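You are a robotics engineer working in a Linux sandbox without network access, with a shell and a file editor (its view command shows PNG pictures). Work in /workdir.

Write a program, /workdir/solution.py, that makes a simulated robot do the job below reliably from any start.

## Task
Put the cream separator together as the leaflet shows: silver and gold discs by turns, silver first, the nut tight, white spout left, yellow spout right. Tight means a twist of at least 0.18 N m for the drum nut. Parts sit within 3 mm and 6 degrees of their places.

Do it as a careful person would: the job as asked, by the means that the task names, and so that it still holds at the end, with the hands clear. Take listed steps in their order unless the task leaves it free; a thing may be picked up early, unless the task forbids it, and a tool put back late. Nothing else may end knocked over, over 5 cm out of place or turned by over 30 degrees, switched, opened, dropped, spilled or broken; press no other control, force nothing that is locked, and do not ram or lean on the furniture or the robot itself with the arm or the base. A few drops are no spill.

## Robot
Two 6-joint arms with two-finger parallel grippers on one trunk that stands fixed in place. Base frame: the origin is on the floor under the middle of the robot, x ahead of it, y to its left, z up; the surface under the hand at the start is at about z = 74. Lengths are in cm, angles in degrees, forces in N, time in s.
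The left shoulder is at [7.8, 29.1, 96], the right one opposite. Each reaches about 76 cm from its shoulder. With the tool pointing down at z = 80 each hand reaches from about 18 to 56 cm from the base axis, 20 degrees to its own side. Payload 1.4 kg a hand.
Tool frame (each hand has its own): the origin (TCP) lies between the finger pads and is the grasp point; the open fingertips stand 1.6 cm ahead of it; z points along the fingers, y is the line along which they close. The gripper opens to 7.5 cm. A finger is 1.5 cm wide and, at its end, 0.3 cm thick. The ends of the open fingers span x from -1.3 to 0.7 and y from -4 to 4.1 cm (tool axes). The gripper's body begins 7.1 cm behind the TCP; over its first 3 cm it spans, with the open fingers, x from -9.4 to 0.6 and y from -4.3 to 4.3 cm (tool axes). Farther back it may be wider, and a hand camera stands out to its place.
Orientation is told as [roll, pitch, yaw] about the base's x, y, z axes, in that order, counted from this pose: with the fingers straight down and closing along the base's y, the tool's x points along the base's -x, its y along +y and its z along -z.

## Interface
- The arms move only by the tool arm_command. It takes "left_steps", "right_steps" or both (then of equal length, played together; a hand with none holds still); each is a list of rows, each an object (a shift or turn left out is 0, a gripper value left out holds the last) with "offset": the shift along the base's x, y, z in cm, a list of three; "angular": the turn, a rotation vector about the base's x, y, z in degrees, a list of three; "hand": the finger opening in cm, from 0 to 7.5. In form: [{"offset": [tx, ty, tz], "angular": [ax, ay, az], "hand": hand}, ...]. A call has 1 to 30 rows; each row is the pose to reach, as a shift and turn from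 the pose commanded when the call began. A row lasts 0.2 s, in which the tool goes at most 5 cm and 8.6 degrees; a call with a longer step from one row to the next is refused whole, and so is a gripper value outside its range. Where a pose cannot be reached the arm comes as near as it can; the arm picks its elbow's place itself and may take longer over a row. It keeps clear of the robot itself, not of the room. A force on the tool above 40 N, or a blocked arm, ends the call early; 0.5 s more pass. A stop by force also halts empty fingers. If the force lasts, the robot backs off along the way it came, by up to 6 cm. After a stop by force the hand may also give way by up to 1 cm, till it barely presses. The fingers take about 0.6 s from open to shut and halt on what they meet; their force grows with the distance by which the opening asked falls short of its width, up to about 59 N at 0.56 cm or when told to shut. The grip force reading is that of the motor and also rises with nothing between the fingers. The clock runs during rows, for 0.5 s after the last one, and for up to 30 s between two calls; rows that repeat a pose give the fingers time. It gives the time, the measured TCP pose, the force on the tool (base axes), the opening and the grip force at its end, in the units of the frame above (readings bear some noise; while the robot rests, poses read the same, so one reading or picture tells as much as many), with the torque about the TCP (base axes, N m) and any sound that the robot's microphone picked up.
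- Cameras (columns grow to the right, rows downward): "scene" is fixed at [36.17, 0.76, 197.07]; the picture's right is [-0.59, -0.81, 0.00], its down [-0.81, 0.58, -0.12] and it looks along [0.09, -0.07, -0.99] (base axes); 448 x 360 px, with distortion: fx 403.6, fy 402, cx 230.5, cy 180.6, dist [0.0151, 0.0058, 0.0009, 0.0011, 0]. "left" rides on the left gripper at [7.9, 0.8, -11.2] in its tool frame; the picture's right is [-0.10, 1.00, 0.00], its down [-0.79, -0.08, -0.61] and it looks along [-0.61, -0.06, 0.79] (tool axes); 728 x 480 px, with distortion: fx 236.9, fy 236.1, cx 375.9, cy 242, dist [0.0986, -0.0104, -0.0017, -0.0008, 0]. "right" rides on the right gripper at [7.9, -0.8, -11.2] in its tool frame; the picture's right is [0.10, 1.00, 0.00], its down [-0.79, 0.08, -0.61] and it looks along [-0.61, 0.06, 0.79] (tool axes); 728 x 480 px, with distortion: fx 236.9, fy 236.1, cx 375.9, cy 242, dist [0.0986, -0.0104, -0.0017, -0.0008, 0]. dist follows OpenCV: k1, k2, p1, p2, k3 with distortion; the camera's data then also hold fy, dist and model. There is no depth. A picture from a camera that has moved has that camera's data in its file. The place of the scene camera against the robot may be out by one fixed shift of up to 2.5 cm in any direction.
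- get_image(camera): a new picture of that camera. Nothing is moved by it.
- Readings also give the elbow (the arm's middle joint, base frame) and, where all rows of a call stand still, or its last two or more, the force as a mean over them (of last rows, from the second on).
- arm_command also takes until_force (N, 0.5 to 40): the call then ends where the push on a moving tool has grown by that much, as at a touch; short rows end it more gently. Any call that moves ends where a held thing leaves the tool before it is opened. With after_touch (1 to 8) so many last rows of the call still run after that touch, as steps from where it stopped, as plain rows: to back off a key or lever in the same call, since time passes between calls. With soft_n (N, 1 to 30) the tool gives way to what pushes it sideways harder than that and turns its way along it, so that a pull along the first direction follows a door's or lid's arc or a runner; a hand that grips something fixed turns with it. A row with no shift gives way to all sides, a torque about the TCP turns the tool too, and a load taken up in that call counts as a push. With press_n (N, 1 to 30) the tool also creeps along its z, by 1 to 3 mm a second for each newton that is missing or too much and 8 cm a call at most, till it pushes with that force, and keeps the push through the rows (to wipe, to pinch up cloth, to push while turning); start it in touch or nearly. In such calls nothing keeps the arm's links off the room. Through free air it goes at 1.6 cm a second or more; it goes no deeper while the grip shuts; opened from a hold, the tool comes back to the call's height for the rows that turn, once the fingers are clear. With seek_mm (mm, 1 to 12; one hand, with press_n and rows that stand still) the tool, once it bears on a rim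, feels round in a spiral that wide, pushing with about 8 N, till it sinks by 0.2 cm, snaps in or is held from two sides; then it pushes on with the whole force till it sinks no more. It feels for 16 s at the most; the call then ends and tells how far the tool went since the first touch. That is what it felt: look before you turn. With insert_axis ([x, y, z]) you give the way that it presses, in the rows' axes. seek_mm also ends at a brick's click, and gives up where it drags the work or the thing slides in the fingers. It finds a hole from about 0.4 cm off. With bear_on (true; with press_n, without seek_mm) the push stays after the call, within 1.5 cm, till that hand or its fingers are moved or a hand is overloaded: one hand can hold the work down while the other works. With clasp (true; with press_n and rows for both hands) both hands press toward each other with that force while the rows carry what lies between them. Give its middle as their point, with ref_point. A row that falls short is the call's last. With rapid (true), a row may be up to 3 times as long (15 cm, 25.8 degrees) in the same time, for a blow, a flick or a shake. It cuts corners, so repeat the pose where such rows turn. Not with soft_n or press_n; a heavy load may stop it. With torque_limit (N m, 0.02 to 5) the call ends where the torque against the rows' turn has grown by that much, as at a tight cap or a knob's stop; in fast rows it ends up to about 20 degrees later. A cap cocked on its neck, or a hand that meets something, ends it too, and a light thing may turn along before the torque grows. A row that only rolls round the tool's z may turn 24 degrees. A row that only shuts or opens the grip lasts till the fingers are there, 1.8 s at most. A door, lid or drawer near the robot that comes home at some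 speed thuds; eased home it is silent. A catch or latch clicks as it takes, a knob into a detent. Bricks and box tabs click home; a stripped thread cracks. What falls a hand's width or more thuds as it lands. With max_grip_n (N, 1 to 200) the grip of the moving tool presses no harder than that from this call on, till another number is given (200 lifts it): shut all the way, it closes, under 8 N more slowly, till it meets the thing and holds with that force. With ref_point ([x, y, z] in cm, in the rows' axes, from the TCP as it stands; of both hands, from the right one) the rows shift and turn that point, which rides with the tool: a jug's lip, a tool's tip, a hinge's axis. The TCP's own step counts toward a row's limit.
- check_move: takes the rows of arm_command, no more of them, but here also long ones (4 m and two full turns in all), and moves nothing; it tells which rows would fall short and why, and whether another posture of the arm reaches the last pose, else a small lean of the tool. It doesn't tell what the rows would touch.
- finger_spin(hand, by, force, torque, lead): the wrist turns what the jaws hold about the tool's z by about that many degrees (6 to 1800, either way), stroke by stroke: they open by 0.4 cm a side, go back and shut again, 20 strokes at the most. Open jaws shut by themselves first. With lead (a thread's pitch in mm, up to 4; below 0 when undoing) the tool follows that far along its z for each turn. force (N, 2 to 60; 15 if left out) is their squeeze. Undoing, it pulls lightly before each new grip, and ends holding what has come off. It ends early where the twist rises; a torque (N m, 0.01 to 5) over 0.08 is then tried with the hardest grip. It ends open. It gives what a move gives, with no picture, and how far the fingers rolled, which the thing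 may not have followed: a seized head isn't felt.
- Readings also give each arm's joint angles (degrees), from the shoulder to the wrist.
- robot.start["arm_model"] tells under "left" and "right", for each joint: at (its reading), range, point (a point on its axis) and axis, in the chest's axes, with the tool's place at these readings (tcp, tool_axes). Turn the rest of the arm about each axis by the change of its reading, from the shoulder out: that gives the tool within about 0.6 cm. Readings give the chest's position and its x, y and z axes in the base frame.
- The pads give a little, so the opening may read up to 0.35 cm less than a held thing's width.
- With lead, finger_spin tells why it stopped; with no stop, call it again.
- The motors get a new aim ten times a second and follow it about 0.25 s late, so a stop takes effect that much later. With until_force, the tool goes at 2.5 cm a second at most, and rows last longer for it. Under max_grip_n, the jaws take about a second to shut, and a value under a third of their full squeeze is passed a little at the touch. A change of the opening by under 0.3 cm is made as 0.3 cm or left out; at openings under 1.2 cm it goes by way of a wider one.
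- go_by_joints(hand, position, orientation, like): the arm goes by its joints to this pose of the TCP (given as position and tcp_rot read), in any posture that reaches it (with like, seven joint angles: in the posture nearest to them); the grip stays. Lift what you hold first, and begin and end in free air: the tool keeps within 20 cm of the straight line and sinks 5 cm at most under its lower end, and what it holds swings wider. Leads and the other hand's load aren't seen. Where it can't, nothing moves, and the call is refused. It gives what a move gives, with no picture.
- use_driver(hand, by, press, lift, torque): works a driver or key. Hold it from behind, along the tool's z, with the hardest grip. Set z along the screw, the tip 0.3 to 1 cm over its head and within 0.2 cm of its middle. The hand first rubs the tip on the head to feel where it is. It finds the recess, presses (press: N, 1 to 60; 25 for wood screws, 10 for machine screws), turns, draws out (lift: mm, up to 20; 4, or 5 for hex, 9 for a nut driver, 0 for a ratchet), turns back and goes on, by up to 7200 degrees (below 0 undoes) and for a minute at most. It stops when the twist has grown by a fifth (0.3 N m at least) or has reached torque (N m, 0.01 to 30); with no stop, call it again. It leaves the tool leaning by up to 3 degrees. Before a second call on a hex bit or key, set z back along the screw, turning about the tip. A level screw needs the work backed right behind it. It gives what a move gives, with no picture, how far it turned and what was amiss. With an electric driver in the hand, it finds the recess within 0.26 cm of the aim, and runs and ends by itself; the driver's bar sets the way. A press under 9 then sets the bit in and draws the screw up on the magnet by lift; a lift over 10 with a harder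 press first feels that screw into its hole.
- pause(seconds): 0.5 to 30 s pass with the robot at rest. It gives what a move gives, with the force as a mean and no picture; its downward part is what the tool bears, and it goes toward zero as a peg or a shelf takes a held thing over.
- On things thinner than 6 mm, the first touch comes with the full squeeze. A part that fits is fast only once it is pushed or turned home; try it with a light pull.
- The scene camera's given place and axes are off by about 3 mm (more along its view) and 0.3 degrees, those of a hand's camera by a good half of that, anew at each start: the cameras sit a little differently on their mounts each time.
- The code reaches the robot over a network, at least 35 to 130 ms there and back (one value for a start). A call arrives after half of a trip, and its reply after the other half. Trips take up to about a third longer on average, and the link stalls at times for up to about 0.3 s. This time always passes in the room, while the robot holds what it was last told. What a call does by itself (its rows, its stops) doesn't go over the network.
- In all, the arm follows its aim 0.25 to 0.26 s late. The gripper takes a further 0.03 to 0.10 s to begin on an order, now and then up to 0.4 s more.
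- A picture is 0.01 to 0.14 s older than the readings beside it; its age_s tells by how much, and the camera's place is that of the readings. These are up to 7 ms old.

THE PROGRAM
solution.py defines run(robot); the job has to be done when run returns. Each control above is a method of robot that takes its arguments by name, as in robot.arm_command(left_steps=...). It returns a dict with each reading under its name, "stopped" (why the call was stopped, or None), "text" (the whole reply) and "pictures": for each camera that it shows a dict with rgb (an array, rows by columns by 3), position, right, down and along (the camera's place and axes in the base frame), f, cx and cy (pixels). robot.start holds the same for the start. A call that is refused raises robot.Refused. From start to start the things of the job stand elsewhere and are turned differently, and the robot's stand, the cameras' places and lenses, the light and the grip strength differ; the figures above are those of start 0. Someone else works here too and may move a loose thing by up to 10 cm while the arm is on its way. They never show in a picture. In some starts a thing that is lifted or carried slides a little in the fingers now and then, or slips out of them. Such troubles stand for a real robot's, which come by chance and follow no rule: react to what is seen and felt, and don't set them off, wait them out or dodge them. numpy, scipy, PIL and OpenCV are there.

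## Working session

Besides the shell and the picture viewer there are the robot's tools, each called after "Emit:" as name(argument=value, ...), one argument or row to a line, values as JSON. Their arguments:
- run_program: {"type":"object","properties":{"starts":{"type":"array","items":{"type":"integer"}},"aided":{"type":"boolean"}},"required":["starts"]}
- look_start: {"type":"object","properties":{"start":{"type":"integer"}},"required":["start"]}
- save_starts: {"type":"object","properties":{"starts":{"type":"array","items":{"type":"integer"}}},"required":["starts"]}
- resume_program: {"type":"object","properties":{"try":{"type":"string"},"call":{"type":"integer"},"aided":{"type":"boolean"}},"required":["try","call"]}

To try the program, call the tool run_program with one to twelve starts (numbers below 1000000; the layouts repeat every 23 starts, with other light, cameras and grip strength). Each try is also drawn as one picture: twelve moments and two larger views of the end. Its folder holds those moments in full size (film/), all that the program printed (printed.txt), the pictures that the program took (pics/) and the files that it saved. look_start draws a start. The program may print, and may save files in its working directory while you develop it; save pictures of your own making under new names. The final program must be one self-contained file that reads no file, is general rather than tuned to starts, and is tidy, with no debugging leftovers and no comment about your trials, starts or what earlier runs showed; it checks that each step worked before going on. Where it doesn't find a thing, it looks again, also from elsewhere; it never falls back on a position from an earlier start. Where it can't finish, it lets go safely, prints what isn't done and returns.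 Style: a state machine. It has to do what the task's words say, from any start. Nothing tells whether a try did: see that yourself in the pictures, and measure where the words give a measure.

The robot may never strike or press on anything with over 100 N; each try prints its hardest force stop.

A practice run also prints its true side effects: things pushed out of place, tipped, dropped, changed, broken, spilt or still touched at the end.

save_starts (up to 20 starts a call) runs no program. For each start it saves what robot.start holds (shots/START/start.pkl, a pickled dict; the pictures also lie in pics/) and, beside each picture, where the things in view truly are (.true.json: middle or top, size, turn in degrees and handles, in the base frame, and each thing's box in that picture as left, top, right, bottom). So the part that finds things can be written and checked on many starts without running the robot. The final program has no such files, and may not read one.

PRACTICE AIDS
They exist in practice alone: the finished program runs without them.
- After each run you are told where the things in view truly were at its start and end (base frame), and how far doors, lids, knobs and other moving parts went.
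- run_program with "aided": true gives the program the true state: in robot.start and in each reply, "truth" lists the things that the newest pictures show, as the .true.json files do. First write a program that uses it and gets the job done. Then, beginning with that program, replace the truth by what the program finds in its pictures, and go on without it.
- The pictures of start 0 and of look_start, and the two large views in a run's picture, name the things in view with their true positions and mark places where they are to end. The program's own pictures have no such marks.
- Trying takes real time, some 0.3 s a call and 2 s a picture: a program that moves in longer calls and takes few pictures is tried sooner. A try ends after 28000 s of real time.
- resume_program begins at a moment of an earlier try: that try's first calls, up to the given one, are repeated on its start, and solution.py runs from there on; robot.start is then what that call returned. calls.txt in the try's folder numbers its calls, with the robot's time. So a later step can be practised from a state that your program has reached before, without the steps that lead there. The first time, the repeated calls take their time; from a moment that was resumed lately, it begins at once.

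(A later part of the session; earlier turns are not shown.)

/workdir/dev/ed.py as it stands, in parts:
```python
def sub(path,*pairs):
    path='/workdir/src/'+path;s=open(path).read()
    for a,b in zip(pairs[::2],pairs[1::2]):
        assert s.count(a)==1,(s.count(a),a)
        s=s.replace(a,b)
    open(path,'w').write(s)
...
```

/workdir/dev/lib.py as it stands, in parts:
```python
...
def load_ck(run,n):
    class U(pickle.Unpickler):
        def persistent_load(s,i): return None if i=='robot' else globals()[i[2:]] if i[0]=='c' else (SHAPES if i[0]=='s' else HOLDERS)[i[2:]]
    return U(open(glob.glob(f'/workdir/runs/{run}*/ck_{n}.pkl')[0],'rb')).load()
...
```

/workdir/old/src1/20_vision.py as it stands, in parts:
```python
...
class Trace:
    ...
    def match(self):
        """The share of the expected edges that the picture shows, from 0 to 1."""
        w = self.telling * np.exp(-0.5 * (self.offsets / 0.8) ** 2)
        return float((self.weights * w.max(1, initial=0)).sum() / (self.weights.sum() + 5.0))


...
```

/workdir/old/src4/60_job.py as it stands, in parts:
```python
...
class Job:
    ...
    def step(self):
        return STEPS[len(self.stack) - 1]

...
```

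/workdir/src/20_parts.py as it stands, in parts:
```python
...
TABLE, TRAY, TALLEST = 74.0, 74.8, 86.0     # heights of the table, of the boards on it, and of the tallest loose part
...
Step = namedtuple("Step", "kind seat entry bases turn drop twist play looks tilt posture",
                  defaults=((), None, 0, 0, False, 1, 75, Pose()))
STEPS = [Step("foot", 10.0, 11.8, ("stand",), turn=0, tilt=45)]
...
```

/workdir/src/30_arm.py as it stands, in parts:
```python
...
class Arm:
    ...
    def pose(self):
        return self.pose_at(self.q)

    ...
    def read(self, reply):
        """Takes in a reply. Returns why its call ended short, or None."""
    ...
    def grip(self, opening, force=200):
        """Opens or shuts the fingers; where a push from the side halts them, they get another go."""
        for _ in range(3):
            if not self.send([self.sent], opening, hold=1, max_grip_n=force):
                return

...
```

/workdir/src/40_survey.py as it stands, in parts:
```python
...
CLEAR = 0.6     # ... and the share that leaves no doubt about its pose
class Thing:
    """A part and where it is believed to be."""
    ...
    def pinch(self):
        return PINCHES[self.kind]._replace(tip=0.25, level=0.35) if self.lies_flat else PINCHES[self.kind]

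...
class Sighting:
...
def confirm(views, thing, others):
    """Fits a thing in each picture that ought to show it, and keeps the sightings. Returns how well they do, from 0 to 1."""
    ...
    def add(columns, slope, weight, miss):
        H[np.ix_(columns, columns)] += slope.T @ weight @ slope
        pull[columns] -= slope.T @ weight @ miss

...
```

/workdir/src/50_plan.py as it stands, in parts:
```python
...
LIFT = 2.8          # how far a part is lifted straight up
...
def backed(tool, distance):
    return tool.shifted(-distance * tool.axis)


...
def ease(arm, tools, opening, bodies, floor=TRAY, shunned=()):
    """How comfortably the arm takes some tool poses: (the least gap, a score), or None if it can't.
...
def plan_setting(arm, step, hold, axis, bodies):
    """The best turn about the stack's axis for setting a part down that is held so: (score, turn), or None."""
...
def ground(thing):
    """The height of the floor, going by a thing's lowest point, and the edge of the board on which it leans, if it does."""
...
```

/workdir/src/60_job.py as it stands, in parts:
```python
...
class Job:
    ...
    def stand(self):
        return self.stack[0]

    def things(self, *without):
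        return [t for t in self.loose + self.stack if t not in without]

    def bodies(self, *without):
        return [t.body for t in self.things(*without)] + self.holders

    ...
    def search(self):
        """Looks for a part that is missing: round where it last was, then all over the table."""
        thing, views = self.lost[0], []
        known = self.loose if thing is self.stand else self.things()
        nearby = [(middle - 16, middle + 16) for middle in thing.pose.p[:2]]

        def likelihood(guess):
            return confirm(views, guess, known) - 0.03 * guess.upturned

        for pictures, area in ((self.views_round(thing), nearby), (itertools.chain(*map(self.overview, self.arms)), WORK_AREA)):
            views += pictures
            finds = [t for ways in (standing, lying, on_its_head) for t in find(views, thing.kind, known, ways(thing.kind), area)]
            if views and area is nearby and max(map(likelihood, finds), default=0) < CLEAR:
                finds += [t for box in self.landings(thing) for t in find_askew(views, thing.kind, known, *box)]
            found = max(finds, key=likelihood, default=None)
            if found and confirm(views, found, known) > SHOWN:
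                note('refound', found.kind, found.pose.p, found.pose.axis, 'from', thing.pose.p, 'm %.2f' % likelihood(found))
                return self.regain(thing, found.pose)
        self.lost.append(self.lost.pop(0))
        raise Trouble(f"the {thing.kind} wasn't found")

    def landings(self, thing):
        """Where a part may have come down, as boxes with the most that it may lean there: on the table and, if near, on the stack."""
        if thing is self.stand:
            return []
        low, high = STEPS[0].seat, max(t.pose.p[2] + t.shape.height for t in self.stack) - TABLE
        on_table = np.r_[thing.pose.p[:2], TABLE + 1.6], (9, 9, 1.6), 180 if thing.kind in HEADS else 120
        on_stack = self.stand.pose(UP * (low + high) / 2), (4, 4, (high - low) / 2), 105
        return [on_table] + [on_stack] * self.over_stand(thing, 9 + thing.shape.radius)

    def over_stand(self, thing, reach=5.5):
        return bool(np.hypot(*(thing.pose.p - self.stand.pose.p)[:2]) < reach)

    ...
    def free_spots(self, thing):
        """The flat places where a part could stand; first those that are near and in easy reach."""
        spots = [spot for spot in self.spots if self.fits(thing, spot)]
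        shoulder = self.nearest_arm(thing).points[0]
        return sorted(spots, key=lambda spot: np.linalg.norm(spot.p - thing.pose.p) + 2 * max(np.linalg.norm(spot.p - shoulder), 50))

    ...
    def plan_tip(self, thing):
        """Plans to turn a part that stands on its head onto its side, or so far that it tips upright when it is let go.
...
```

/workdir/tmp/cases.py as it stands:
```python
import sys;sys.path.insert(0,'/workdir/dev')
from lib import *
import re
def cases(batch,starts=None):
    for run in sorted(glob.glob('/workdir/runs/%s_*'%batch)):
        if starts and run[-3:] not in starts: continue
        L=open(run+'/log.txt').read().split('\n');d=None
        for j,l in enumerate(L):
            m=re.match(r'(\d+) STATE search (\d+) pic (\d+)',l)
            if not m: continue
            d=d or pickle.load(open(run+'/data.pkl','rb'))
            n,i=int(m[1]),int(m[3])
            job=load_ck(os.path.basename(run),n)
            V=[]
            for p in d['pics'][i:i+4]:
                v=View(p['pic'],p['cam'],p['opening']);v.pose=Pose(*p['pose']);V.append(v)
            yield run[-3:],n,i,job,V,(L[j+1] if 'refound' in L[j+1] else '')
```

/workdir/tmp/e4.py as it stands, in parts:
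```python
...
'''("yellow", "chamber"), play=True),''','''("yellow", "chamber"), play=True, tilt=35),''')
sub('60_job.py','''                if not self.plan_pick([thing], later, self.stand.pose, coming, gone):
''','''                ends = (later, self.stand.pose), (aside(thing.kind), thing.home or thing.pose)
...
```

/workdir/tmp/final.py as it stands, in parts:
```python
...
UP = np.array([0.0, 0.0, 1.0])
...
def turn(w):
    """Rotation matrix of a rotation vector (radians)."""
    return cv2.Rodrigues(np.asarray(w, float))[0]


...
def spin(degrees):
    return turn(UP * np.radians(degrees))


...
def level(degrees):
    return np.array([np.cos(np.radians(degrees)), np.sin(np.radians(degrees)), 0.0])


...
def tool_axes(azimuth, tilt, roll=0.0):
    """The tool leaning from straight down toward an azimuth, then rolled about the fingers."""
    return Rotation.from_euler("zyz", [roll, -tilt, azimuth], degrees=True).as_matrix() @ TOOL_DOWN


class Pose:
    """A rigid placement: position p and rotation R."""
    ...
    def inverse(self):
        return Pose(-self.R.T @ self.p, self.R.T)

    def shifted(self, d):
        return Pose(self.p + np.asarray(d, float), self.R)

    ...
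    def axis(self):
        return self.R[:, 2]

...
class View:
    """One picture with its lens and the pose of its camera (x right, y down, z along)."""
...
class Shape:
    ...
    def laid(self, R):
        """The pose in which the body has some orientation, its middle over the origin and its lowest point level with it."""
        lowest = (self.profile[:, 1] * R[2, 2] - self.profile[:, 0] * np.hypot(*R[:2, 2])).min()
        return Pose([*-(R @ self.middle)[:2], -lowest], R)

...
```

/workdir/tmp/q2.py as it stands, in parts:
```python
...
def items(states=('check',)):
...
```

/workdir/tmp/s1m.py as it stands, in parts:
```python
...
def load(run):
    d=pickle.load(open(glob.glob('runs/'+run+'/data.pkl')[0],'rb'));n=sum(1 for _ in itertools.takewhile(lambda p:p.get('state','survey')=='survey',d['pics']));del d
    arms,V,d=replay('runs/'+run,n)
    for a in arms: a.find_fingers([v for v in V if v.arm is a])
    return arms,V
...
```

```bash
cd /workdir; cat tmp/t14.py; grep -v "STATE\|  low\|  held\|  stack\|  in hand\|  lined\|  miss\|  seen\|  at grip\|  width\|  top\|  stroke\|  nut\|  tighten" runs/062_start195/log.txt | tail -48 | cut -c1-200; cat runs/062_start195/printed.txt | tail -30; cat dev/ed.py
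```

```text
import sys;sys.path.insert(0,'/workdir/dev')
from lib import *
for run in sys.argv[1:]:
    d=pickle.load(open(glob.glob('/workdir/runs/%s*/data.pkl'%run)[0],'rb'))
    out=[]
    for i,p in enumerate(d['pics']):
        if p.get('n',0)<16: continue
        st=[Thing(k,Pose(a,R)) for k,a,R in p['things'][-p['n']:]]
        v=View(p['pic'],p['cam'],p['opening']);v.pose=Pose(*p['pose'])
        y=st[15]
        sp=y.pose(np.array([(7,0,2),(10,0,2),(13,0,2)]))
        if not v.sees(v.project(sp)).all() or np.linalg.norm(v.pose.p-y.pose.p)>32: continue
        hid=[t.body for t in st if t is not y]
        if p['held']: hid.append((SHAPES[p['held'][0]],Pose(*p['tool'])*Pose(*p['held'][1:])))
        if hidden(v.pose.p,sp,hid).any(): continue
        f=best_fit(v,y.shape,turned_about(y.shape,y.pose),spread(0.4,0.3,1,4),hid)
        if f.match>0.5: out.append('%d:%s%d %.1f'%(i,p['state'][:5],p['n'],wrap(f.pose.yaw+90)))
    print(run,' | '.join(out))
649 pick nut left [34.32 36.29 74.86] tilt 20.00 ASIDE
682 refound nut [39.96 28.34 74.98] [0.03 0.03 1.  ] from [39.75 28.53 76.55] m 0.72
686 pick nut left [40.11 28.42 74.92] tilt 30.00 
706   seek 0.40 [ 0.58  0.03 18.85]
711 placed nut [-0.02 -0.01  0.01] lean 0.7 off 0.0
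711 turning right 4 93.73 -26.27
855 tight 18 strokes, free 0.04, twist 0.46, h 18.20
856 pick float right [ 35.63 -26.79  74.85] tilt 35.00 ASIDE
884   felt -0.26
891 pick white right [ 46.94 -51.97  74.87] tilt 20.00 
903 DROP white carry row 27 of 49
921 refound white [ 50.34 -23.4   77.33] [-0.05  0.57  0.82] from [ 45.8  -20.29  93.59] m 0.78
925 pick white right [ 50.25 -23.34  77.46] tilt 15.00 
953   felt 0.11
954 lowered white [ 0.02  0.05 -0.07] proud -0.02 lean 0.6 [ 1.1 -0.2 -0.3]
958 placed white [-0.13 -0.   -0.05] lean 0.3 off -0.6
960 placed white [-0.13  0.03 -0.07] lean 0.1 off -0.6
960 pick float right [58.87 -5.6  73.83] tilt 40.00 ASIDE
987   felt -0.27
995 pick yellow right [ 50.8  -29.8   74.79] tilt 15.00 
1021   felt 0.17
1022 lowered yellow [0.03 0.01 0.2 ] proud 0.21 lean 0.2 [ 0.2  0.7 -0.1]
1026 placed yellow [-0.01 -0.02 -0.09] lean 0.2 off -0.0
1028 placed yellow [-0.   -0.08 -0.1 ] lean 0.5 off -0.6
1028 pick chamber right [ 69.03 -28.08  74.62] tilt 45.00 
1049   felt 0.13
1050 lowered chamber [-0.04  0.03  0.12] proud 0.15 lean 0.2 [-0.1 -0.2  0.1]
1054 placed chamber [-0.04 -0.03 -0.03] lean 0.4 off 0.0
1060 gauged 3 [-0.13 -0.05] [-0.09 -0.08] [-0.09 -0.04]
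1060 pick float right [59.02 -5.68 73.87] tilt 45.00 ASIDE
1086   felt -0.16
1093 pick float right [ 51.41 -29.92  74.63] tilt 15.00 
1116   felt 0.07
1117 lowered float [ 0.05 -0.05  0.16] proud 0.18 lean 0.3 [ 0.5 -0.3 -0.3]
1121 placed float [ 0.01 -0.1  -0.07] lean 0.6 off 0.0
1121 pick bowl right [ 72.27 -49.76  74.71] tilt 70.00 ASIDE
1148   felt 0.50
1155 pick bowl right [ 48.2  -52.86  75.16] tilt 25.00 
1166 DROP bowl carry row 27 of 33
1233 refound bowl [ 49.72 -33.58  74.73] [ 0.01 -0.01  1.  ] from [ 37.07  -9.7  107.38] m 0.64
1237 pick bowl right [ 49.67 -33.57  74.82] tilt 25.00 
1257   felt 0.25
1258 lowered bowl [0.06 0.05 0.3 ] proud 0.31 lean 0.1 [ 1.   0.6 -0.8]
1262 placed bowl [ 0.03  0.02 -0.02] lean 0.4 off 0.0
1269 gauged 3 [ 0.03 -0.07] [-0.01 -0.01] [0.02 0.  ] [0.11 0.06]
1269 pick plug right [ 38.57 -36.27  74.9 ] tilt 35.00 
1296 placed plug [ 0.04 -0.01  0.11] lean 0.2 off 0.0
1298 placed plug [0.03 0.02 0.05] lean 0.4 off 0.0
stand at [37.8  -9.2  74.21] -0.64 goal [37. -9.] strokes 6
DROP gold carry row 27 of 37
carry: the left arm was stopped on its way: practice drop in row 27
refound gold [45.71  0.65 74.22] [ 0. -0.  1.] from [43.56 -2.77 99.3 ] m 0.75
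DROP neck carry row 17 of 28
carry: the left arm was stopped on its way: practice drop in row 17
refound neck [44.72  1.84 74.31] [-0.   -0.01  1.  ] from [43.84 -1.2  97.09] m 0.80
DROP hood carry row 17 of 22
carry: the left arm was stopped on its way: practice drop in row 17
refound hood [37.72 -9.56 86.93] [0.06 0.1  0.99] from [ 38.1   -9.62 100.1 ] m 0.80
lower: the left arm was stopped: stopped in row 1 (left hand): the held thing left the tool; the commanded pose is now the measured one
refound nut [39.96 28.34 74.98] [0.03 0.03 1.  ] from [39.75 28.53 76.55] m 0.72
tight 18 strokes, free 0.04, twist 0.46, h 18.20
DROP white carry row 27 of 49
carry: the right arm was stopped on its way: practice drop in row 27
refound white [ 50.34 -23.4   77.33] [-0.05  0.57  0.82] from [ 45.8  -20.29  93.59] m 0.78
DROP bowl carry row 27 of 33
carry: the right arm was stopped on its way: practice drop in row 27
refound bowl [ 49.72 -33.58  74.73] [ 0.01 -0.01  1.  ] from [ 37.07  -9.7  107.38] m 0.64
The cream separator is put together.
calls 1299 pics 313 cpu 522 MB 312
def sub(path,*pairs):
    path='/workdir/src/'+path;s=open(path).read()
    for a,b in zip(pairs[::2],pairs[1::2]):
        assert s.count(a)==1,(s.count(a),a)
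        s=s.replace(a,b)
    open(path,'w').write(s)
def between(path,a,b,new):
    path='/workdir/src/'+path;s=open(path).read();i=s.index(a);j=s.index(b,i+1) if b else len(s)
    open(path,'w').write(s[:i]+new+s[j:])
```

```bash
cd /workdir; export OMP_NUM_THREADS=1 OPENBLAS_NUM_THREADS=1; time python3 tmp/t14.py 062_start195; awk '$1>=640 && $1<=690' runs/062_start195/log.txt | cut -c1-160 | head -60
```

```text
062_start195 232:check16 -0.7 | 239:check17 -0.8 | 240:gauge17 -1.4 | 241:gauge17 -2.7 | 242:gauge17 -1.0 | 290:searc18 -12.3 | 303:gauge19 -11.0 | 304:gauge19 -3.6 | 305:gauge19 -10.6
641   low 12.09 [ 0.03  0.02 12.16] [-0.3 -0.4 -0.3]
642   low 11.64 [-0.04  0.04 11.73] [ 0.3 -0.1  0. ]
643   low 11.20 [ 0.   -0.04 11.28] [-0.6 -0.6 -0.5]
644   low 10.75 [-0.02 -0.01 10.96] [-0.8 -1.2  6.9]
644   felt -0.04
644 STATE centre 12 pic 154
645   held m 0.82 w 132 shown 0.63
645   in hand [-0.03  0.    0.01] [-0.02 -0.14 -0.  ] o 6.58
645   stack [-0.09  0.14 -0.11] lean 0.5 m 0.77 w 358 [0.01 0.01 0.03]
645 lowered hood [0.08 0.03 0.01] proud 0.02 lean 0.1 [-0.8 -1.2  6.9]
645 STATE let_go 12 pic 155
648 STATE check 13 pic 155
649   stack [-0.03  0.14  0.03] lean 0.5 m 0.75 w 343 [0.02 0.02 0.04]
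649   top m 0.83 w 151
649 placed hood [-0.   -0.02  0.06] lean 0.3 off 0.0
649 STATE choose 13 pic 156
649 STATE pick 13 pic 156
649 pick nut left [34.32 36.29 74.86] tilt 20.00 ASIDE
654   seen nut [ 0.25 -0.02 -0.07] m 0.68 lean 34.1
656   seen nut [-0.08  0.    0.05] m 0.66 lean 34.4
657   at grip [-0.08 -0.02 -0.05] None
658   width 2.93
661   held m 0.65 w 38 shown 0.54
661   in hand [ 0.04  0.03 -0.07] [-0.25  1.62 -0.34] o 2.93
661 STATE carry 13 pic 159
663 STATE line_up 13 pic 159
664   held m 0.57 w 38 shown 0.54
664   in hand [ 0.04 -0.01 -0.05] [0.15 0.25 0.07] o 2.93
665 STATE lower 13 pic 160
666   low 3.17 [ 0.02 -0.03  3.17] [-0.5 -0.3  0. ]
667   low 2.74 [ 0.02 -0.02  2.68] [-0.4 -0.2  0.1]
668   low 2.31 [ 0.03 -0.04  2.3 ] [-1.8  0.5 -0.1]
669   low 1.88 [ 0.02 -0.02  1.9 ] [-0.1  0.3  0.5]
670 STATE recover 13 pic 160
673 STATE choose 13 pic 160
673 STATE search 13 pic 160
682 refound nut [39.96 28.34 74.98] [0.03 0.03 1.  ] from [39.75 28.53 76.55] m 0.72
686 STATE choose 13 pic 166
686 STATE pick 13 pic 166
686 pick nut left [40.11 28.42 74.92] tilt 30.00 
690   seen nut [ 0.05 -0.02 -0.05] m 0.78 lean 0.3
real	0m3.203s
user	0m2.810s
sys	0m0.285s
```

```bash
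cd /workdir; ls runs/058_start151 runs/058_start151/film | head -40; ls tmp | head -80; cat runs/058_start151/printed.txt
```

```text
runs/058_start151:
calls.txt
film
film.png
pics
printed.txt
solution.py

runs/058_start151/film:
00_0s.png
01_41s.png
02_87s.png
03_184s.png
04_256s.png
05_356s.png
06_495s.png
07_694s.png
08_911s.png
09_1124s.png
10_1316s.png
11_1526s.png
T052.py
a.png
b.png
b1.py
b2.py
b3.py
c1.py
c1a.txt
c1b.txt
c2.py
c3.py
c4.py
c5.py
c6.py
c7.py
c8.py
c9.py
cal_035_start15.pkl
cal_035_start4.pkl
cal_035_start6.pkl
cal_035_start7.pkl
cal_041_start15.pkl
cal_041_start24.pkl
cal_041_start3.pkl
cal_041_start4.pkl
cal_041_start6.pkl
cal_041_start7.pkl
cases.py
d1.py
desc.pkl
e.py
e1.py
e2.py
e3.py
e4.py
e5.py
e6.py
e7.py
eq.py
eq_a.txt
eq_b.txt
f1.py
f2.py
f3.py
final.py
g1.py
g2.py
g3.py
g4.py
g5.py
geo.py
h1.py
h2.py
h3.py
h4.py
h5.py
h6.py
h7.py
h8.py
h9.py
hook1.py
k1.py
k2.py
k3.py
k4.py
k5.py
k6.py
k7.py
k8.py
k9.py
l1.py
l1_foot.txt
l1_hood.txt
l1_plug.txt
l2.py
l2b.txt
lag.pkl
m1.png
m1.py
m2.png
check: the plug doesn't sit right
The cream separator is put together.
```

```bash
cd /workdir; grep -h "left the tool\|doesn't show in the hand" runs/0[45]*/printed.txt runs/06*/printed.txt | sed 's/; the commanded.*//; s/the \(left\|right\) arm//; s/(\(left\|right\) hand)//' | sort | uniq -c | sort -rn | head -50; ls -d runs/0[45]* runs/06* | wc -l
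```

```text
      7 centre: the float doesn't show in the hand
      6 carry:  was stopped on its way: stopped in row 7 : the held thing left the tool
      5 carry:  was stopped on its way: stopped in row 9 : the held thing left the tool
      5 carry:  was stopped on its way: stopped in row 8 : the held thing left the tool
      5 carry:  was stopped on its way: stopped in row 6 : the held thing left the tool
      5 carry:  was stopped on its way: stopped in row 5 : the held thing left the tool
      4 line_up: the silver doesn't show in the hand
      4 carry:  was stopped on its way: stopped in row 4 : the held thing left the tool
      3 pick:  was stopped: stopped in row 6 : the held thing left the tool
      3 carry:  was stopped on its way: stopped in row 20 : the held thing left the tool
      2 try_again: the neck doesn't show in the hand
      2 pick:  was stopped: stopped in row 1 : the held thing left the tool
      2 lower:  was stopped: stopped in row 1 : the held thing left the tool
      2 line_up: the bowl doesn't show in the hand
      2 carry:  was stopped on its way: stopped in row 10 : the held thing left the tool
      1 try_again: the silver doesn't show in the hand
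      1 try_again: the hood doesn't show in the hand
      1 try_again: the bowl doesn't show in the hand
      1 try_again:  was stopped: stopped in row 6 : the held thing left the tool
      1 pick: the neck doesn't show in the hand
      1 pick: the gold doesn't show in the hand
      1 pick: the bowl doesn't show in the hand
      1 pick:  was stopped: stopped in row 4 : the held thing left the tool
      1 pick:  was stopped: stopped in row 3 : the held thing left the tool
      1 lower:  was stopped: stopped in row 3 : the held thing left the tool
      1 line_up: the plug doesn't show in the hand
      1 carry:  was stopped on its way: stopped in row 27 : the held thing left the tool
      1 carry:  was stopped on its way: stopped in row 17 : the held thing left the tool
      1 carry:  was stopped on its way: stopped in row 15 : the held thing left the tool
      1 carry:  was stopped on its way: stopped in row 12 : the held thing left the tool
      1 carry:  was stopped on its way: stopped in row 11 : the held thing left the tool
145
```

```bash
cd /workdir; cp -r src old/src17a; cat > tmp/t22.py <<'EOF'
exec(open('/workdir/tmp/cases.py').read())
import sys
def views_of(run,i,n):
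    d=pickle.load(open(glob.glob('/workdir/runs/%s*/data.pkl'%run)[0],'rb'));V=[]
    for p in d['pics'][i:i+n]:
        if p['state']!='search': break
        v=View(p['pic'],p['cam'],p['opening']);v.pose=Pose(*p['pose']);V.append(v)
    return V
for batch in sys.argv[1].split(','):
  seen=set()
  for s,n,i,job,V,ref in cases(batch):
    t=job.lost[0]
    if t.kind=='stand' or not job.over_stand(t,12): continue
    key=(s,len(job.stack))
    if key in seen: continue
    seen.add(key)
    V=views_of(batch+'_start'+s,i,7)
    st=STEPS[len(job.stack)-1]
    if st.kind!=t.kind: continue
    g=Thing(t.kind,job.stand.pose*Pose(UP*st.seat,spin(st.turn or 0)))
    sc=confirm(V,g,job.things())
    print(batch,s,n,t.kind,len(job.stack),'off',(t.pose.p-job.stand.pose.p),len(V),'seat %.2f'%sc,len(g.sightings),'|',ref[4:90],flush=True)
EOF
export OMP_NUM_THREADS=1 OPENBLAS_NUM_THREADS=1; time python3 tmp/t22.py 060,061,062
```

```text
060 175 191 foot 1 off [ 0.42 -0.26 12.74] 7 seat 0.00 0 | 
060 177 198 foot 1 off [ 0.2  -0.31 12.87] 7 seat 0.00 0 | 
060 178 361 gold 7 off [ 7.32  8.13 24.51] 6 seat 0.00 0 | refound gold [44.26  4.48 74.21] [ 0.01 -0.01  1.  ] from [43.2  -0.97 98.62]
060 178 443 gold 9 off [ 6.16  4.22 20.  ] 6 seat 0.00 0 | refound gold [48.4  -2.97 74.29] [ 0.02 -0.01  1.  ] from [41.9  -4.99 94.11]
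060 181 178 foot 1 off [ 5.13  8.56 15.73] 6 seat 0.00 0 | refound foot [39.75  5.66 74.77] [0.01 0.01 1.  ] from [39.83  1.83 89.96]
060 181 604 neck 11 off [-0.04  0.06 26.67] 7 seat 0.00 0 | 
060 183 154 foot 1 off [ 2.96  2.31 18.11] 7 seat 0.00 0 | refound foot [63.55  2.54 77.5 ] [-0.29  0.93 -0.23] from [41.06 -7.06 92.28]
061 187 187 foot 1 off [ 2.44  1.7  18.22] 7 seat 0.00 0 | refound foot [43.12 -2.54 75.08] [0.21 0.15 0.97] from [38.25 -6.87 92.31] m 0.66
061 187 338 gold 5 off [ 0.05  0.02 20.46] 7 seat 0.48 4 | refound gold [35.99 -8.16 90.51] [-0.19 -0.4   0.9 ] from [35.75 -8.57 94.54] m 0.75
061 188 198 foot 1 off [ 1.69  0.5  18.7 ] 7 seat 0.00 0 | refound foot [40.86 -3.22 75.24] [0.23 0.23 0.95] from [36.69 -8.85 92.87] m 0.68
061 188 479 gold 5 off [ 0.06  0.05 20.62] 7 seat 0.67 7 | refound gold [34.98 -9.47 86.72] [-0.05 -0.   -1.  ] from [34.93 -9.37 94.79] m 0.71
061 189 189 foot 1 off [ 0.68 -0.87 21.75] 7 seat 0.77 4 | refound foot [37.01 -7.31 84.34] [ 0.01 -0.01  1.  ] from [37.75 -8.05 95.9 ] m 0.76
061 189 309 gold 5 off [ 0.04  0.01 20.49] 7 seat 0.70 5 | refound gold [37.02 -7.45 86.69] [ 0.05  0.06 -1.  ] from [37.24 -7.47 94.64] m 0.70
061 190 180 foot 1 off [ 0.77 -1.02 19.23] 7 seat 0.00 0 | refound foot [36.41 -7.16 85.93] [ 0.01 -0.01  1.  ] from [35.65 -8.86 93.17] m 0.70
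061 190 466 gold 5 off [ 0.08 -0.01 20.77] 7 seat 0.48 4 | refound gold [35.39 -7.75 90.57] [-0.41 -0.23  0.88] from [35.02 -7.99 94.72] m 0.74
062 191 526 gold 9 off [9.21 0.95 8.46] 7 seat 0.00 0 | refound gold [49.01 -5.49 74.05] [ 0.04 -0.    1.  ] from [46.91 -7.06 82.23] m 0.64
062 191 613 neck 11 off [ 2.49  2.73 25.06] 7 seat 0.00 0 | refound neck [48.67 -0.04 76.55] [-0.68  0.49 -0.55] from [40.18 -5.26 98.82] m 0.68
062 193 183 foot 1 off [ 0.6  -0.87 19.05] 7 seat 0.80 4 | refound foot [32.39 -7.91 84.49] [ 0.   -0.01  1.  ] from [33.06 -8.66 93.54] m 0.80
062 194 475 gold 9 off [ 0.1  -0.15 15.45] 7 seat 0.66 5 | refound gold [33.8  -6.92 86.74] [-0.68  0.25 -0.69] from [34.58 -7.38 89.65] m 0.44
062 195 278 gold 3 off [ 5.69  6.44 25.09] 7 seat 0.00 0 | refound gold [45.71  0.65 74.22] [ 0. -0.  1.] from [43.56 -2.77 99.3 ] m 0.75
062 195 529 neck 11 off [ 5.99  8.02 22.88] 7 seat 0.00 0 | refound neck [44.72  1.84 74.31] [-0.   -0.01  1.  ] from [43.84 -1.2  97.09] m 0.80
062 195 596 hood 12 off [ 0.28 -0.4  25.88] 7 seat 0.36 2 | refound hood [37.72 -9.56 86.93] [0.06 0.1  0.99] from [ 38.1   -9.62 100.1 ] m 0.80
062 195 1169 bowl 18 off [-0.85 -0.19 33.16] 7 seat 0.00 0 |  refound bowl [ 49.72 -33.58  74.73] [ 0.01 -0.01  1.  ] from [ 37.07  -9.7  107.38] m
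062 196 490 nut 13 off [ 0.04 -0.27 24.97] 7 seat 0.00 0 | 
062 197 448 neck 11 off [ 1.84  2.95 25.77] 7 seat 0.00 0 | refound neck [43.63  0.93 76.14] [ 0.84  0.17 -0.51] from [39.95 -5.85 99.84] m 0.49
062 198 549 nut 13 off [-0.04 -0.08 26.71] 7 seat 0.00 0 | refound nut [43.44 23.52 74.78] [0.04 0.03 1.  ] from [ 34.24  -5.54 100.84] m 0.72
062 198 913 chamber 16 off [ 2.84 -0.06 26.16] 7 seat 0.00 0 | 
real	0m10.257s
user	0m7.880s
sys	0m1.512s
```

```bash
cd /workdir; cat dev/pic.py dev/crop.py; grep "STATE search" runs/062_start198/log.txt runs/062_start191/log.txt runs/062_start197/log.txt | cut -c1-100; grep refound runs/062_start19[17]/log.txt
```

```text
import sys,pickle,cv2,numpy as np,glob
# pic.py run idx,.. [scale cols x0,y0,x1,y1] : pictures with fitted traces
d=pickle.load(open(glob.glob('/workdir/runs/'+sys.argv[1]+'*/data.pkl')[0],'rb'))
A=sys.argv+[None]*5
idx=[int(x) for x in A[2].split(',')];sc=float(A[3] or 1);cols=int(A[4] or 2);box=[int(x) for x in (A[5] or '0,0,728,330').split(',')]
ims=[]
for i in idx:
    p=d['pics'][i];im=p['pic']['rgb'][:,:,::-1]
    if im.shape[1]!=728: im=np.pad(im,((0,120),(0,280),(0,0)))
    im=cv2.resize((255*(im[box[1]:box[3],box[0]:box[2]]/255.)**.8).astype(np.uint8),None,fx=sc,fy=sc,interpolation=cv2.INTER_CUBIC)
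    F=p.get('fits',[]) if not A[6] else []
    for (m,px),c in zip(F[-3:],[(255,0,255),(0,255,0),(255,255,0)]):
        for u in (px-box[:2]+.5)*sc-.5: cv2.circle(im,(int(u[0]*8),int(u[1]*8)),7,c,-1,cv2.LINE_AA,3)
    cv2.putText(im,'%d %s %s'%(i,p.get('state',''),[float(f[0]) for f in F[-3:]]),(5,16),0,0.5,(0,255,0),2);ims.append(im)
while len(ims)%cols: ims.append(ims[0]*0)
cv2.imwrite('/workdir/tmp/a.png',np.vstack([np.hstack(ims[i:i+cols]) for i in range(0,len(ims),cols)]))
"""crop.py half  run:x,y,z:idx,idx.. ... : crops round a point (half-size in cm)"""
import sys,pickle,cv2,numpy as np,glob
sys.path.insert(0,'/workdir/dev')
from lib import *
half=float(sys.argv[1]);tiles=[]
for a in sys.argv[2:]:
    run,pt,idx=a.split(':');pt=np.array([float(x) for x in pt.split(',')])
    d=pickle.load(open(glob.glob('/workdir/runs/'+run+'*/data.pkl')[0],'rb'))
    for i in map(int,idx.split(',')):
        p=d['pics'][i];v=View(p['pic']);v.pose=Pose(*p['pose'])
        c=v.project(pt);r=half/v.pixel_size(pt);n=130
        im=(255*(np.array(p['pic']['rgb'])[:,:,::-1]/255.)**.8).astype(np.uint8)
        t=cv2.warpAffine(im,np.array([[-n/r,0,n+c[0]*n/r],[0,-n/r,n+c[1]*n/r]]),(2*n,2*n),flags=cv2.INTER_CUBIC)
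        cv2.putText(t,'%s %d'%(run[-3:],i),(3,14),0,0.5,(0,255,0),2);tiles.append(t)
while len(tiles)%5: tiles.append(tiles[0]*0)
cv2.imwrite('/workdir/tmp/a.png',np.vstack([np.hstack(tiles[i:i+5]) for i in range(0,len(tiles),5)]))
runs/062_start198/log.txt:549 STATE search 13 pic 119
runs/062_start198/log.txt:913 STATE search 16 pic 207
runs/062_start198/log.txt:979 STATE search 16 pic 237
runs/062_start198/log.txt:1027 STATE search 16 pic 259
runs/062_start198/log.txt:1093 STATE search 16 pic 289
runs/062_start191/log.txt:439 STATE search 9 pic 96
runs/062_start191/log.txt:526 STATE search 9 pic 131
runs/062_start191/log.txt:613 STATE search 11 pic 154
runs/062_start191/log.txt:635 STATE search 11 pic 163
runs/062_start191/log.txt:650 STATE search 11 pic 169
runs/062_start191/log.txt:664 STATE search 11 pic 175
runs/062_start197/log.txt:448 STATE search 11 pic 101
runs/062_start197/log.txt:477 STATE search 11 pic 112
runs/062_start191/log.txt:504 refound gold [45.71 -7.62 75.51] [ 0.28 -0.09  0.96] from [53.98 -5.68 76.84] m 0.56
runs/062_start191/log.txt:541 refound gold [49.01 -5.49 74.05] [ 0.04 -0.    1.  ] from [46.91 -7.06 82.23] m 0.64
runs/062_start191/log.txt:629 refound neck [48.67 -0.04 76.55] [-0.68  0.49 -0.55] from [40.18 -5.26 98.82] m 0.68
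runs/062_start191/log.txt:643 refound neck [48.8   0.14 76.43] [-0.68  0.49 -0.55] from [48.8  -0.05 76.2 ] m 0.76
runs/062_start191/log.txt:658 refound neck [49.05  0.   76.55] [-0.68  0.51 -0.53] from [48.91  0.01 76.5 ] m 0.71
runs/062_start191/log.txt:672 refound neck [48.93 -0.03 76.71] [-0.68  0.5  -0.54] from [48.93  0.08 76.47] m 0.74
runs/062_start197/log.txt:464 refound neck [43.63  0.93 76.14] [ 0.84  0.17 -0.51] from [39.95 -5.85 99.84] m 0.49
runs/062_start197/log.txt:492 refound neck [43.53  1.1  76.8 ] [0.04 0.01 1.  ] from [43.63  0.93 76.14] m 0.47
```

```bash
cd /workdir; export OMP_NUM_THREADS=1 OPENBLAS_NUM_THREADS=1; python3 dev/crop.py 11 062_start198:54,-5,76:207,208,209,210,211,212,213 062_start191:48.7,0,76:155,156,163 062_start197:43.6,1,76:101,102,103,104,112
```

```text
(no output)
```

View /workdir/tmp/a.png

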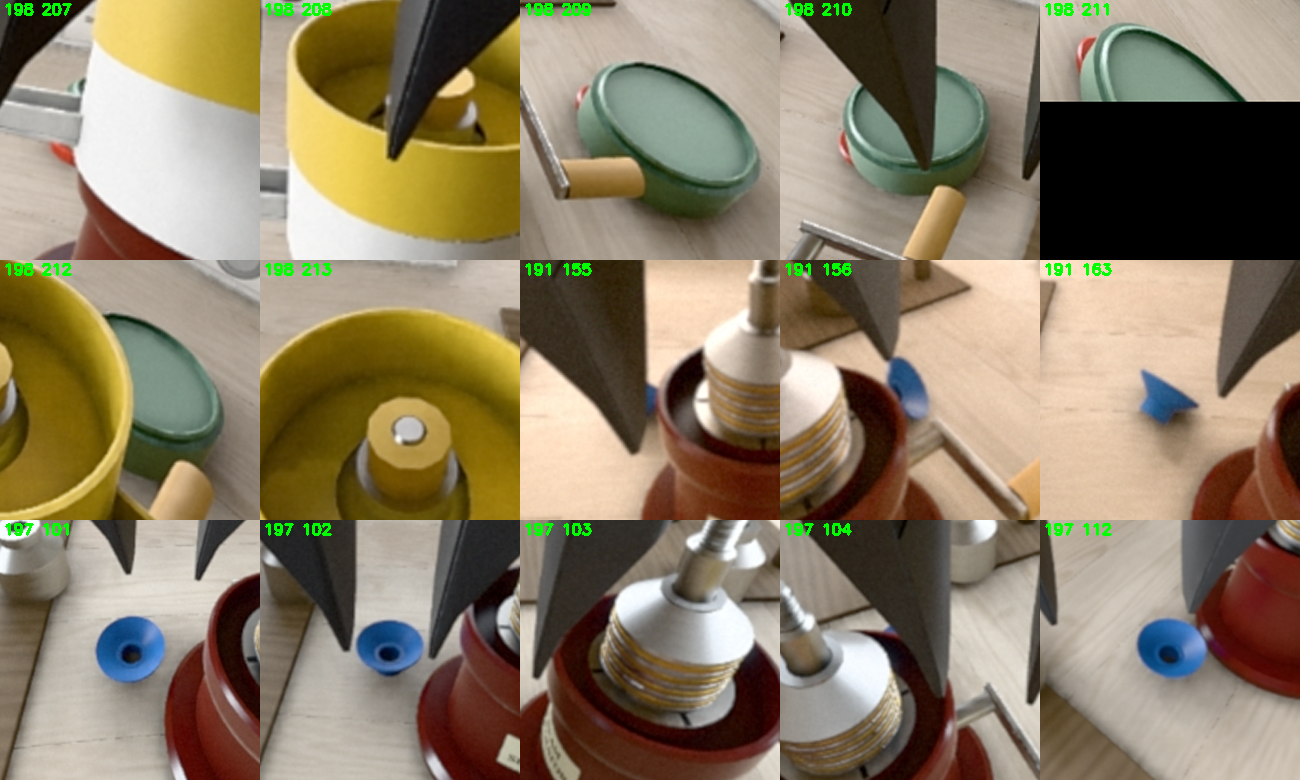

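```bash
cd /workdir; for f in runs/0[3-6]*/log.txt; do grep -H "refound" $f | awk '{print}' ; done | python3 -c "
import sys,re,collections
import numpy as np
C=collections.defaultdict(list);seen=set()
for l in sys.stdin:
    m=re.match(r'runs/(\d+)_start(\d+)\S*?:\d+ refound (\w+) \[(.*?)\] \[(.*?)\] from \[(.*?)\]',l)
    if not m: continue
    p,a,f=[np.array(x.split(),float) for x in m.groups()[3:]]
    if f[2]<79 : continue
    k=(m[1],m[2],m[3],round(f[0]),round(f[1]))
    if k in seen: continue
    seen.add(k);C[m[3]].append((round(f[2]),round(float(np.degrees(np.arccos(np.clip(a[2],-1,1)))))))
for k,v in C.items(): print(k,len(v),sorted(v))
"
```

```text
foot 15 [(83, 0), (84, 0), (84, 0), (84, 11), (85, 11), (87, 8), (87, 94), (88, 0), (90, 0), (92, 14), (92, 103), (93, 0), (93, 18), (94, 0), (96, 0)]
hood 11 [(81, 90), (85, 0), (86, 11), (87, 0), (87, 0), (87, 89), (88, 0), (88, 0), (88, 180), (90, 0), (100, 8)]
bowl 10 [(83, 0), (83, 0), (84, 8), (90, 0), (90, 0), (90, 0), (91, 0), (94, 0), (94, 0), (107, 0)]
gold 20 [(82, 0), (84, 35), (84, 38), (86, 20), (87, 38), (87, 43), (89, 0), (90, 0), (90, 134), (93, 0), (94, 0), (95, 26), (95, 28), (95, 180), (95, 180), (96, 0), (96, 11), (97, 0), (99, 0), (99, 0)]
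float 5 [(86, 0), (87, 0), (90, 0), (93, 0), (98, 0)]
neck 8 [(84, 0), (84, 28), (87, 0), (93, 0), (95, 0), (97, 0), (99, 123), (100, 121)]
plug 3 [(95, 88), (97, 85), (103, 85)]
silver 15 [(82, 162), (85, 0), (85, 11), (86, 37), (86, 39), (87, 0), (87, 0), (87, 0), (88, 0), (90, 0), (90, 18), (92, 0), (92, 0), (92, 36), (97, 0)]
chamber 3 [(90, 8), (91, 8), (94, 0)]
white 3 [(84, 0), (92, 0), (94, 35)]
yellow 2 [(85, 0), (89, 0)]
nut 2 [(82, 0), (101, 0)]
```

```bash
cd /workdir; python3 - <<'EOF'
import sys;sys.path.insert(0,'dev')
from ed import *
sub('60_job.py','''            if views and area is nearby and max(map(likelihood, finds), default=0) < CLEAR:
''','''            finds += [t for t in self.seated(thing) if likelihood(t) > CLEAR]
            if views and area is nearby and max(map(likelihood, finds), default=0) < CLEAR:
''','''    def landings(self, thing):
''','''    def seated(self, thing):
        """A part as it would sit on the stack, if its turn has come and it was last right over its seat."""
        steps = [step for step in STEPS[len(self.stack) - 1:][:1] if step.kind == thing.kind and self.over_stand(thing, 2)]
        return [Thing(thing.kind, Pose(self.stand.pose(UP * step.seat), spin(thing.pose.yaw))) for step in steps]

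    def landings(self, thing):
''')
EOF
cat > tmp/t23.py <<'EOF'
exec(open('/workdir/tmp/cases.py').read())
for s,n in (('192',429),('193',436)):
    L=open('/workdir/runs/062_start%s/log.txt'%s).read().split('\n')
    cks=sorted(int(f.split('_')[-1][:-4]) for f in glob.glob('/workdir/runs/062_start%s/ck_*.pkl'%s))
    n=[c for c in cks if c>n][0]
    job=load_ck('062_start'+s,n)
    print(s,n,job.lost,[(t.kind,t.pose.p,t.pose.axis[2].round(2)) for t in job.loose])
    print('pegs',[p.p[:2] for _,p in job.holders])
    t=[t for t in job.loose+job.lost if t.upturned][0]
    if t in job.lost: job.lost.remove(t);job.loose.append(t)
    print('spots',[x.p for x in job.spots]);print('free',[x.p for x in job.free_spots(t)],t.pinch,t.lowest)
    arm=job.left
    floor,board=ground(t);others=job.bodies(t)
    for bearing in range(0,360,30):
        out=[]
        for tilt in range(-50,61,10):
            R=tool_axes(bearing,tilt);tool=Pose(t.pose(UP*t.pinch.level)-R@(-0.1,0,1),R)
            tools=[tool.shifted((LIFT+.8)*UP),tool,backed(tool,3),backed(tool,6)]
            f=ease(arm,tools,t.pinch.opening,board+[t.body],floor,others)
            out.append('  -  ' if not f else '%5.2f'%f[0])
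        print(bearing,*out)
    t0=time.time();print(job.plan_tip(t),time.time()-t0)
EOF
export OMP_NUM_THREADS=1 OPENBLAS_NUM_THREADS=1; python3 tmp/t23.py
```

```text
192 433 [<lib.Thing object at 0x7fe52bfabe30>] [('chamber', array([ 68.7 , -30.66,  74.49]), np.float64(1.0)), ('neck', array([36.9 , 21.79, 75.03]), np.float64(1.0)), ('yellow', array([ 49.45, -28.95,  74.85]), np.float64(1.0)), ('float', array([ 36.39, -27.81,  75.06]), np.float64(1.0)), ('silver', array([64.32, 14.52, 75.77]), np.float64(1.0)), ('bowl', array([ 63.04, -57.17,  74.79]), np.float64(1.0)), ('white', array([ 40.48, -52.4 ,  75.07]), np.float64(1.0)), ('hood', array([47.05, 13.43, 74.79]), np.float64(1.0)), ('nut', array([40.01, 31.5 , 74.82]), np.float64(1.0)), ('plug', array([ 38.21, -35.76,  75.06]), np.float64(1.0))]
pegs [array([47.21, 24.75]), array([55.92, 24.97]), array([38.05, 42.02]), array([55.73, 33.7 ]), array([47.  , 33.49]), array([46.78, 42.23]), array([55.51, 42.43]), array([64.08, 23.56]), array([64.32, 14.52]), array([ 38.21, -35.76])]
spots [array([54.19, -9.56, 74.05]), array([ 68.7 , -30.66,  74.49]), array([36.9 , 21.79, 75.03]), array([ 49.45, -28.95,  74.85]), array([ 63.04, -57.17,  74.79]), array([ 40.48, -52.4 ,  75.07]), array([34.87, 10.32, 75.04]), array([47.05, 13.43, 74.79])]
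free [array([34.87, 10.32, 75.04]), array([54.19, -9.56, 74.05])] Pinch(offset=0, tip=-0.6, level=0.2, width=5.6, opening=7.5, force=25) 74.75096441015576
0   -     -     -     -     -    0.27  0.77  0.72  0.65  0.61  0.47 -2.27
30   -     -     -     -     -    0.03  0.24  0.31  0.39  0.06 -2.27 -2.46
60   -     -     -     -    0.49  0.33  0.15  0.01 -0.43 -1.68 -2.67 -2.71
90   -   -0.94 -0.80 -0.35  0.47  0.92  0.81  0.72  0.65 -0.65   -     -  
120 -1.93 -0.30  0.18  0.43  0.41  0.43   -     -     -     -     -     -  
150   -     -     -     -     -     -     -     -     -     -     -     -  
180   -     -     -     -     -     -     -     -     -     -     -     -  
210   -     -     -     -     -     -     -     -     -     -     -     -  
240 -2.05 -2.33 -0.55  0.01 -0.04   -     -     -     -     -     -     -  
270   -     -   -0.56 -0.47 -0.24  0.16  0.70  0.72  0.65  0.60   -     -  
300   -     -     -     -     -    0.87  0.81  0.72  0.65  0.42 -0.94 -2.27
330   -     -     -     -     -    0.87  0.81  0.72  0.65  0.52  0.26 -2.27
False 37.211427450180054
193 440 [<lib.Thing object at 0x7fe52bf8ac50>] [('yellow', array([ 45.69, -33.52,  74.73]), np.float64(1.0)), ('chamber', array([ 65.48, -36.66,  74.48]), np.float64(1.0)), ('neck', array([32.16, 24.03, 74.93]), np.float64(1.0)), ('float', array([ 32.64, -32.12,  74.84]), np.float64(1.0)), ('silver', array([57.92, 13.81, 76.05]), np.float64(1.0)), ('bowl', array([ 62.15, -60.78,  74.65]), np.float64(1.0)), ('white', array([ 31.59, -57.75,  74.81]), np.float64(1.0)), ('hood', array([47.43, 16.75, 74.74]), np.float64(1.0)), ('nut', array([30.82, 31.94, 74.82]), np.float64(1.0)), ('plug', array([ 34.2 , -40.14,  74.85]), np.float64(1.0))]
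pegs [array([40.76, 32.9 ]), array([40.9 , 24.17]), array([49.64, 24.3 ]), array([57.92, 13.81]), array([31.87, 41.51]), array([49.5 , 33.04]), array([49.38, 41.78]), array([40.63, 41.65]), array([57.77, 22.84]), array([ 34.2 , -40.14])]
spots [array([ 45.69, -33.52,  74.73]), array([ 52.18, -14.78,  73.99]), array([ 65.48, -36.66,  74.48]), array([32.16, 24.03, 74.93]), array([ 62.15, -60.78,  74.65]), array([ 31.59, -57.75,  74.81]), array([29.85, 11.44, 74.9 ]), array([47.43, 16.75, 74.74])]
free [array([29.85, 11.44, 74.9 ]), array([ 52.18, -14.78,  73.99])] Pinch(offset=0, tip=-0.6, level=0.2, width=5.6, opening=7.5, force=25) 74.88239050790622
0   -     -     -     -    0.81  0.90  0.89  0.80  0.73  0.64 -0.70 -2.19
30   -     -     -     -   -0.42  0.09  0.55  0.80  0.73  0.52  0.29 -2.19
60   -     -   -0.24 -0.23 -0.26 -0.31 -0.35 -0.38 -0.39 -0.35 -0.79 -2.19
90 -1.85 -1.29 -0.58  0.08  0.13  0.08 -0.05 -0.25 -0.48   -     -     -  
120 -1.85 -0.24 -0.18 -0.18   -     -     -     -     -     -     -     -  
150   -     -     -     -     -     -     -     -     -     -     -     -  
180   -     -     -     -     -     -     -     -     -     -     -     -  
210   -     -     -     -     -     -     -     -     -     -     -     -  
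240 -1.85 -1.20 -1.21 -1.19 -1.14 -0.92 -0.37   -     -     -     -     -  
270   -   -2.38 -1.62 -1.39 -0.57 -0.51 -0.41 -0.26 -0.08  0.08  0.27   -  
300   -     -     -   -1.36 -0.61 -0.57 -0.56 -0.55 -0.54 -0.54 -0.54 -2.19
330   -     -     -     -   -0.93 -0.78 -0.06  0.74  0.46  0.08 -0.78 -2.35
False 36.202147483825684
```

```bash
cd /workdir; cat > tmp/t24.py <<'EOF'
exec(open('/workdir/tmp/cases.py').read())
job=load_ck('062_start192',433)
t=job.lost.pop();job.loose.append(t)
print(job.stand.pose.p)
arm=job.left;others=job.bodies(t)
for tilt in (-15,0,):
  for drop in (4.2,5.5,7.5):
    R=tool_axes(0,tilt);tool=Pose(t.pose(UP*t.pinch.level)-R@(-0.1,0,1),R);grip=t.pose.inverse()*tool
    posture=t.shape.laid(turn(np.radians(116)*level(-90))@t.pose.R)
    st=Step(t.kind,0,max(LIFT,drop),drop=drop,tilt=180,posture=posture)
    print('tilt',tilt,'drop',drop,'release axis',(posture*grip).axis)
    for x in range(70,39,-5):
        print(x,''.join('%3s'%(('L' if plan_setting(job.left,st,grip.inverse(),Pose((x,y,TRAY)),others) else '.')+('R' if plan_setting(job.right,st,grip.inverse(),Pose((x,y,TRAY)),others) else '.')) for y in range(50,-25,-5)))
EOF
export OMP_NUM_THREADS=1 OPENBLAS_NUM_THREADS=1; time python3 tmp/t24.py; python3 -c "
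import cv2
a=cv2.imread('runs/062_start192/film/00_0s.png');print(a.shape);cv2.imwrite('tmp/a.png',a)"
```

```text
[38.08 -8.54 74.42]
tilt -15 drop 4.2 release axis [ 0.98 -0.    0.19]
70  .. .. .. .. .. .. .. .. .. .. .. .. .. .. ..
65  .. .. .. .. .. .. .. .. .. .. .. .. .. .. ..
60  .. .. .. .. .. .. .. .. .. .. .. .. .. .. ..
55  .. .. .. .. .. .. .. .. .. .. .. .. .. .. ..
50  .. .. .. .. .. .. .. .. .. .. .. .. .. .. ..
45  .. .. .. .. .. .. .. .. .. .. .. .. .. .. ..
40  .. .. .. .. .. .. .. .. .. .. .. .. .. .. ..
tilt -15 drop 5.5 release axis [ 0.98 -0.    0.19]
70  .. .. .. .. .. .. .. .. .. .. .. .. .. .. ..
65  .. .. .. .. .. .. .. .. .. .. .. .. .. .. ..
60  .. .. .. .. .. .. .. .. .. .. .. .. .. .. ..
55  .. .. .. .. .. .. .. .. .. .. .. .. .. .. ..
50  .. .. .. .. .. .. .. .. .. .. .. .. .. .. ..
45  .. .. .. .. .. .. .. .. .. .. .. .. .. .. ..
40  .. .. .. .. .. .. .. .. .. .. .. .. .. .. ..
tilt -15 drop 7.5 release axis [ 0.98 -0.    0.19]
70  .. .. .. .. .. .. .. .. .. .. .. .. .. .. ..
65  .. .. .. .. .. .. .. .. .. .. .. .. .. .. ..
60  .. .. .. .. .. .. .. .. .. .. .. .. .. .. ..
55  .. .. .. .. .. .. .. .. .. .. .. .. .. .. ..
50  .. .. .. .. .. .. .. .. .. .. .. .. .. .. ..
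45  .. .. .. .. .. .. .. .. .. .. .. .. .. .. ..
40  .. .. .. .. .. .. .. .. .. .. .. .. .. .. ..
tilt 0 drop 4.2 release axis [ 0.9  -0.    0.44]
70  .. .. .. .. .. .. .. .. .. .. .. .. .. .. ..
65  .. .. .. .. .. .. .. .. .. .. .. .. .. .. ..
60  .. .. .. .. .. .. .. .. .. .. .. .. .. .. ..
55  .. .. .. .. .. .. .. .. .. .. .. .. .. .. ..
50  .. .. .. .. .. .. .. .. .. .. .. .. .. .. ..
45  .. .. .. .. .. .. .. .. .. .. .. .. .. .. ..
40  .. .. .. .. .. .. .. .. .. .. .. .. .. .. ..
tilt 0 drop 5.5 release axis [ 0.9  -0.    0.44]
70  .. .. .. .. .. .. .. .. .. .. .. .. .. .. ..
65  .. .. .. .. .. .. .. .. .. .. .. .. .. .. ..
60  .. .. .. .. .. .. .. .. .. .. .. .. .. .. ..
55  .. .. .. .. .. .. .. .. .. .. .. .. .. .. ..
50  .. .. .. .. .. .. .. .. .. .. .. .. .. .. ..
45  .. .. .. .. .. .. .. .. .. .. .. .. .. .. ..
40  .. .. .. .. .. .. .. .. .. .. .. .. .. .. ..
tilt 0 drop 7.5 release axis [ 0.9  -0.    0.44]
70  .. .. .. .. .. .. .. .. .. .. .. .. .. .. ..
65  .. .. .. .. .. .. .. .. .. .. .. .. .. .. ..
60  .. .. .. .. .. .. .. .. .. .. .. .. .. .. ..
55  .. .. .. .. .. .. .. .. .. .. .. .. .. .. ..
50  .. .. .. .. .. .. .. .. .. .. .. .. .. .. ..
45  .. .. .. .. .. .. .. .. .. .. .. .. .. .. ..
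40  .. .. .. .. .. .. .. .. .. .. .. .. .. .. ..
(400, 640, 3)
real	0m11.329s
user	0m11.246s
sys	0m0.044s
```

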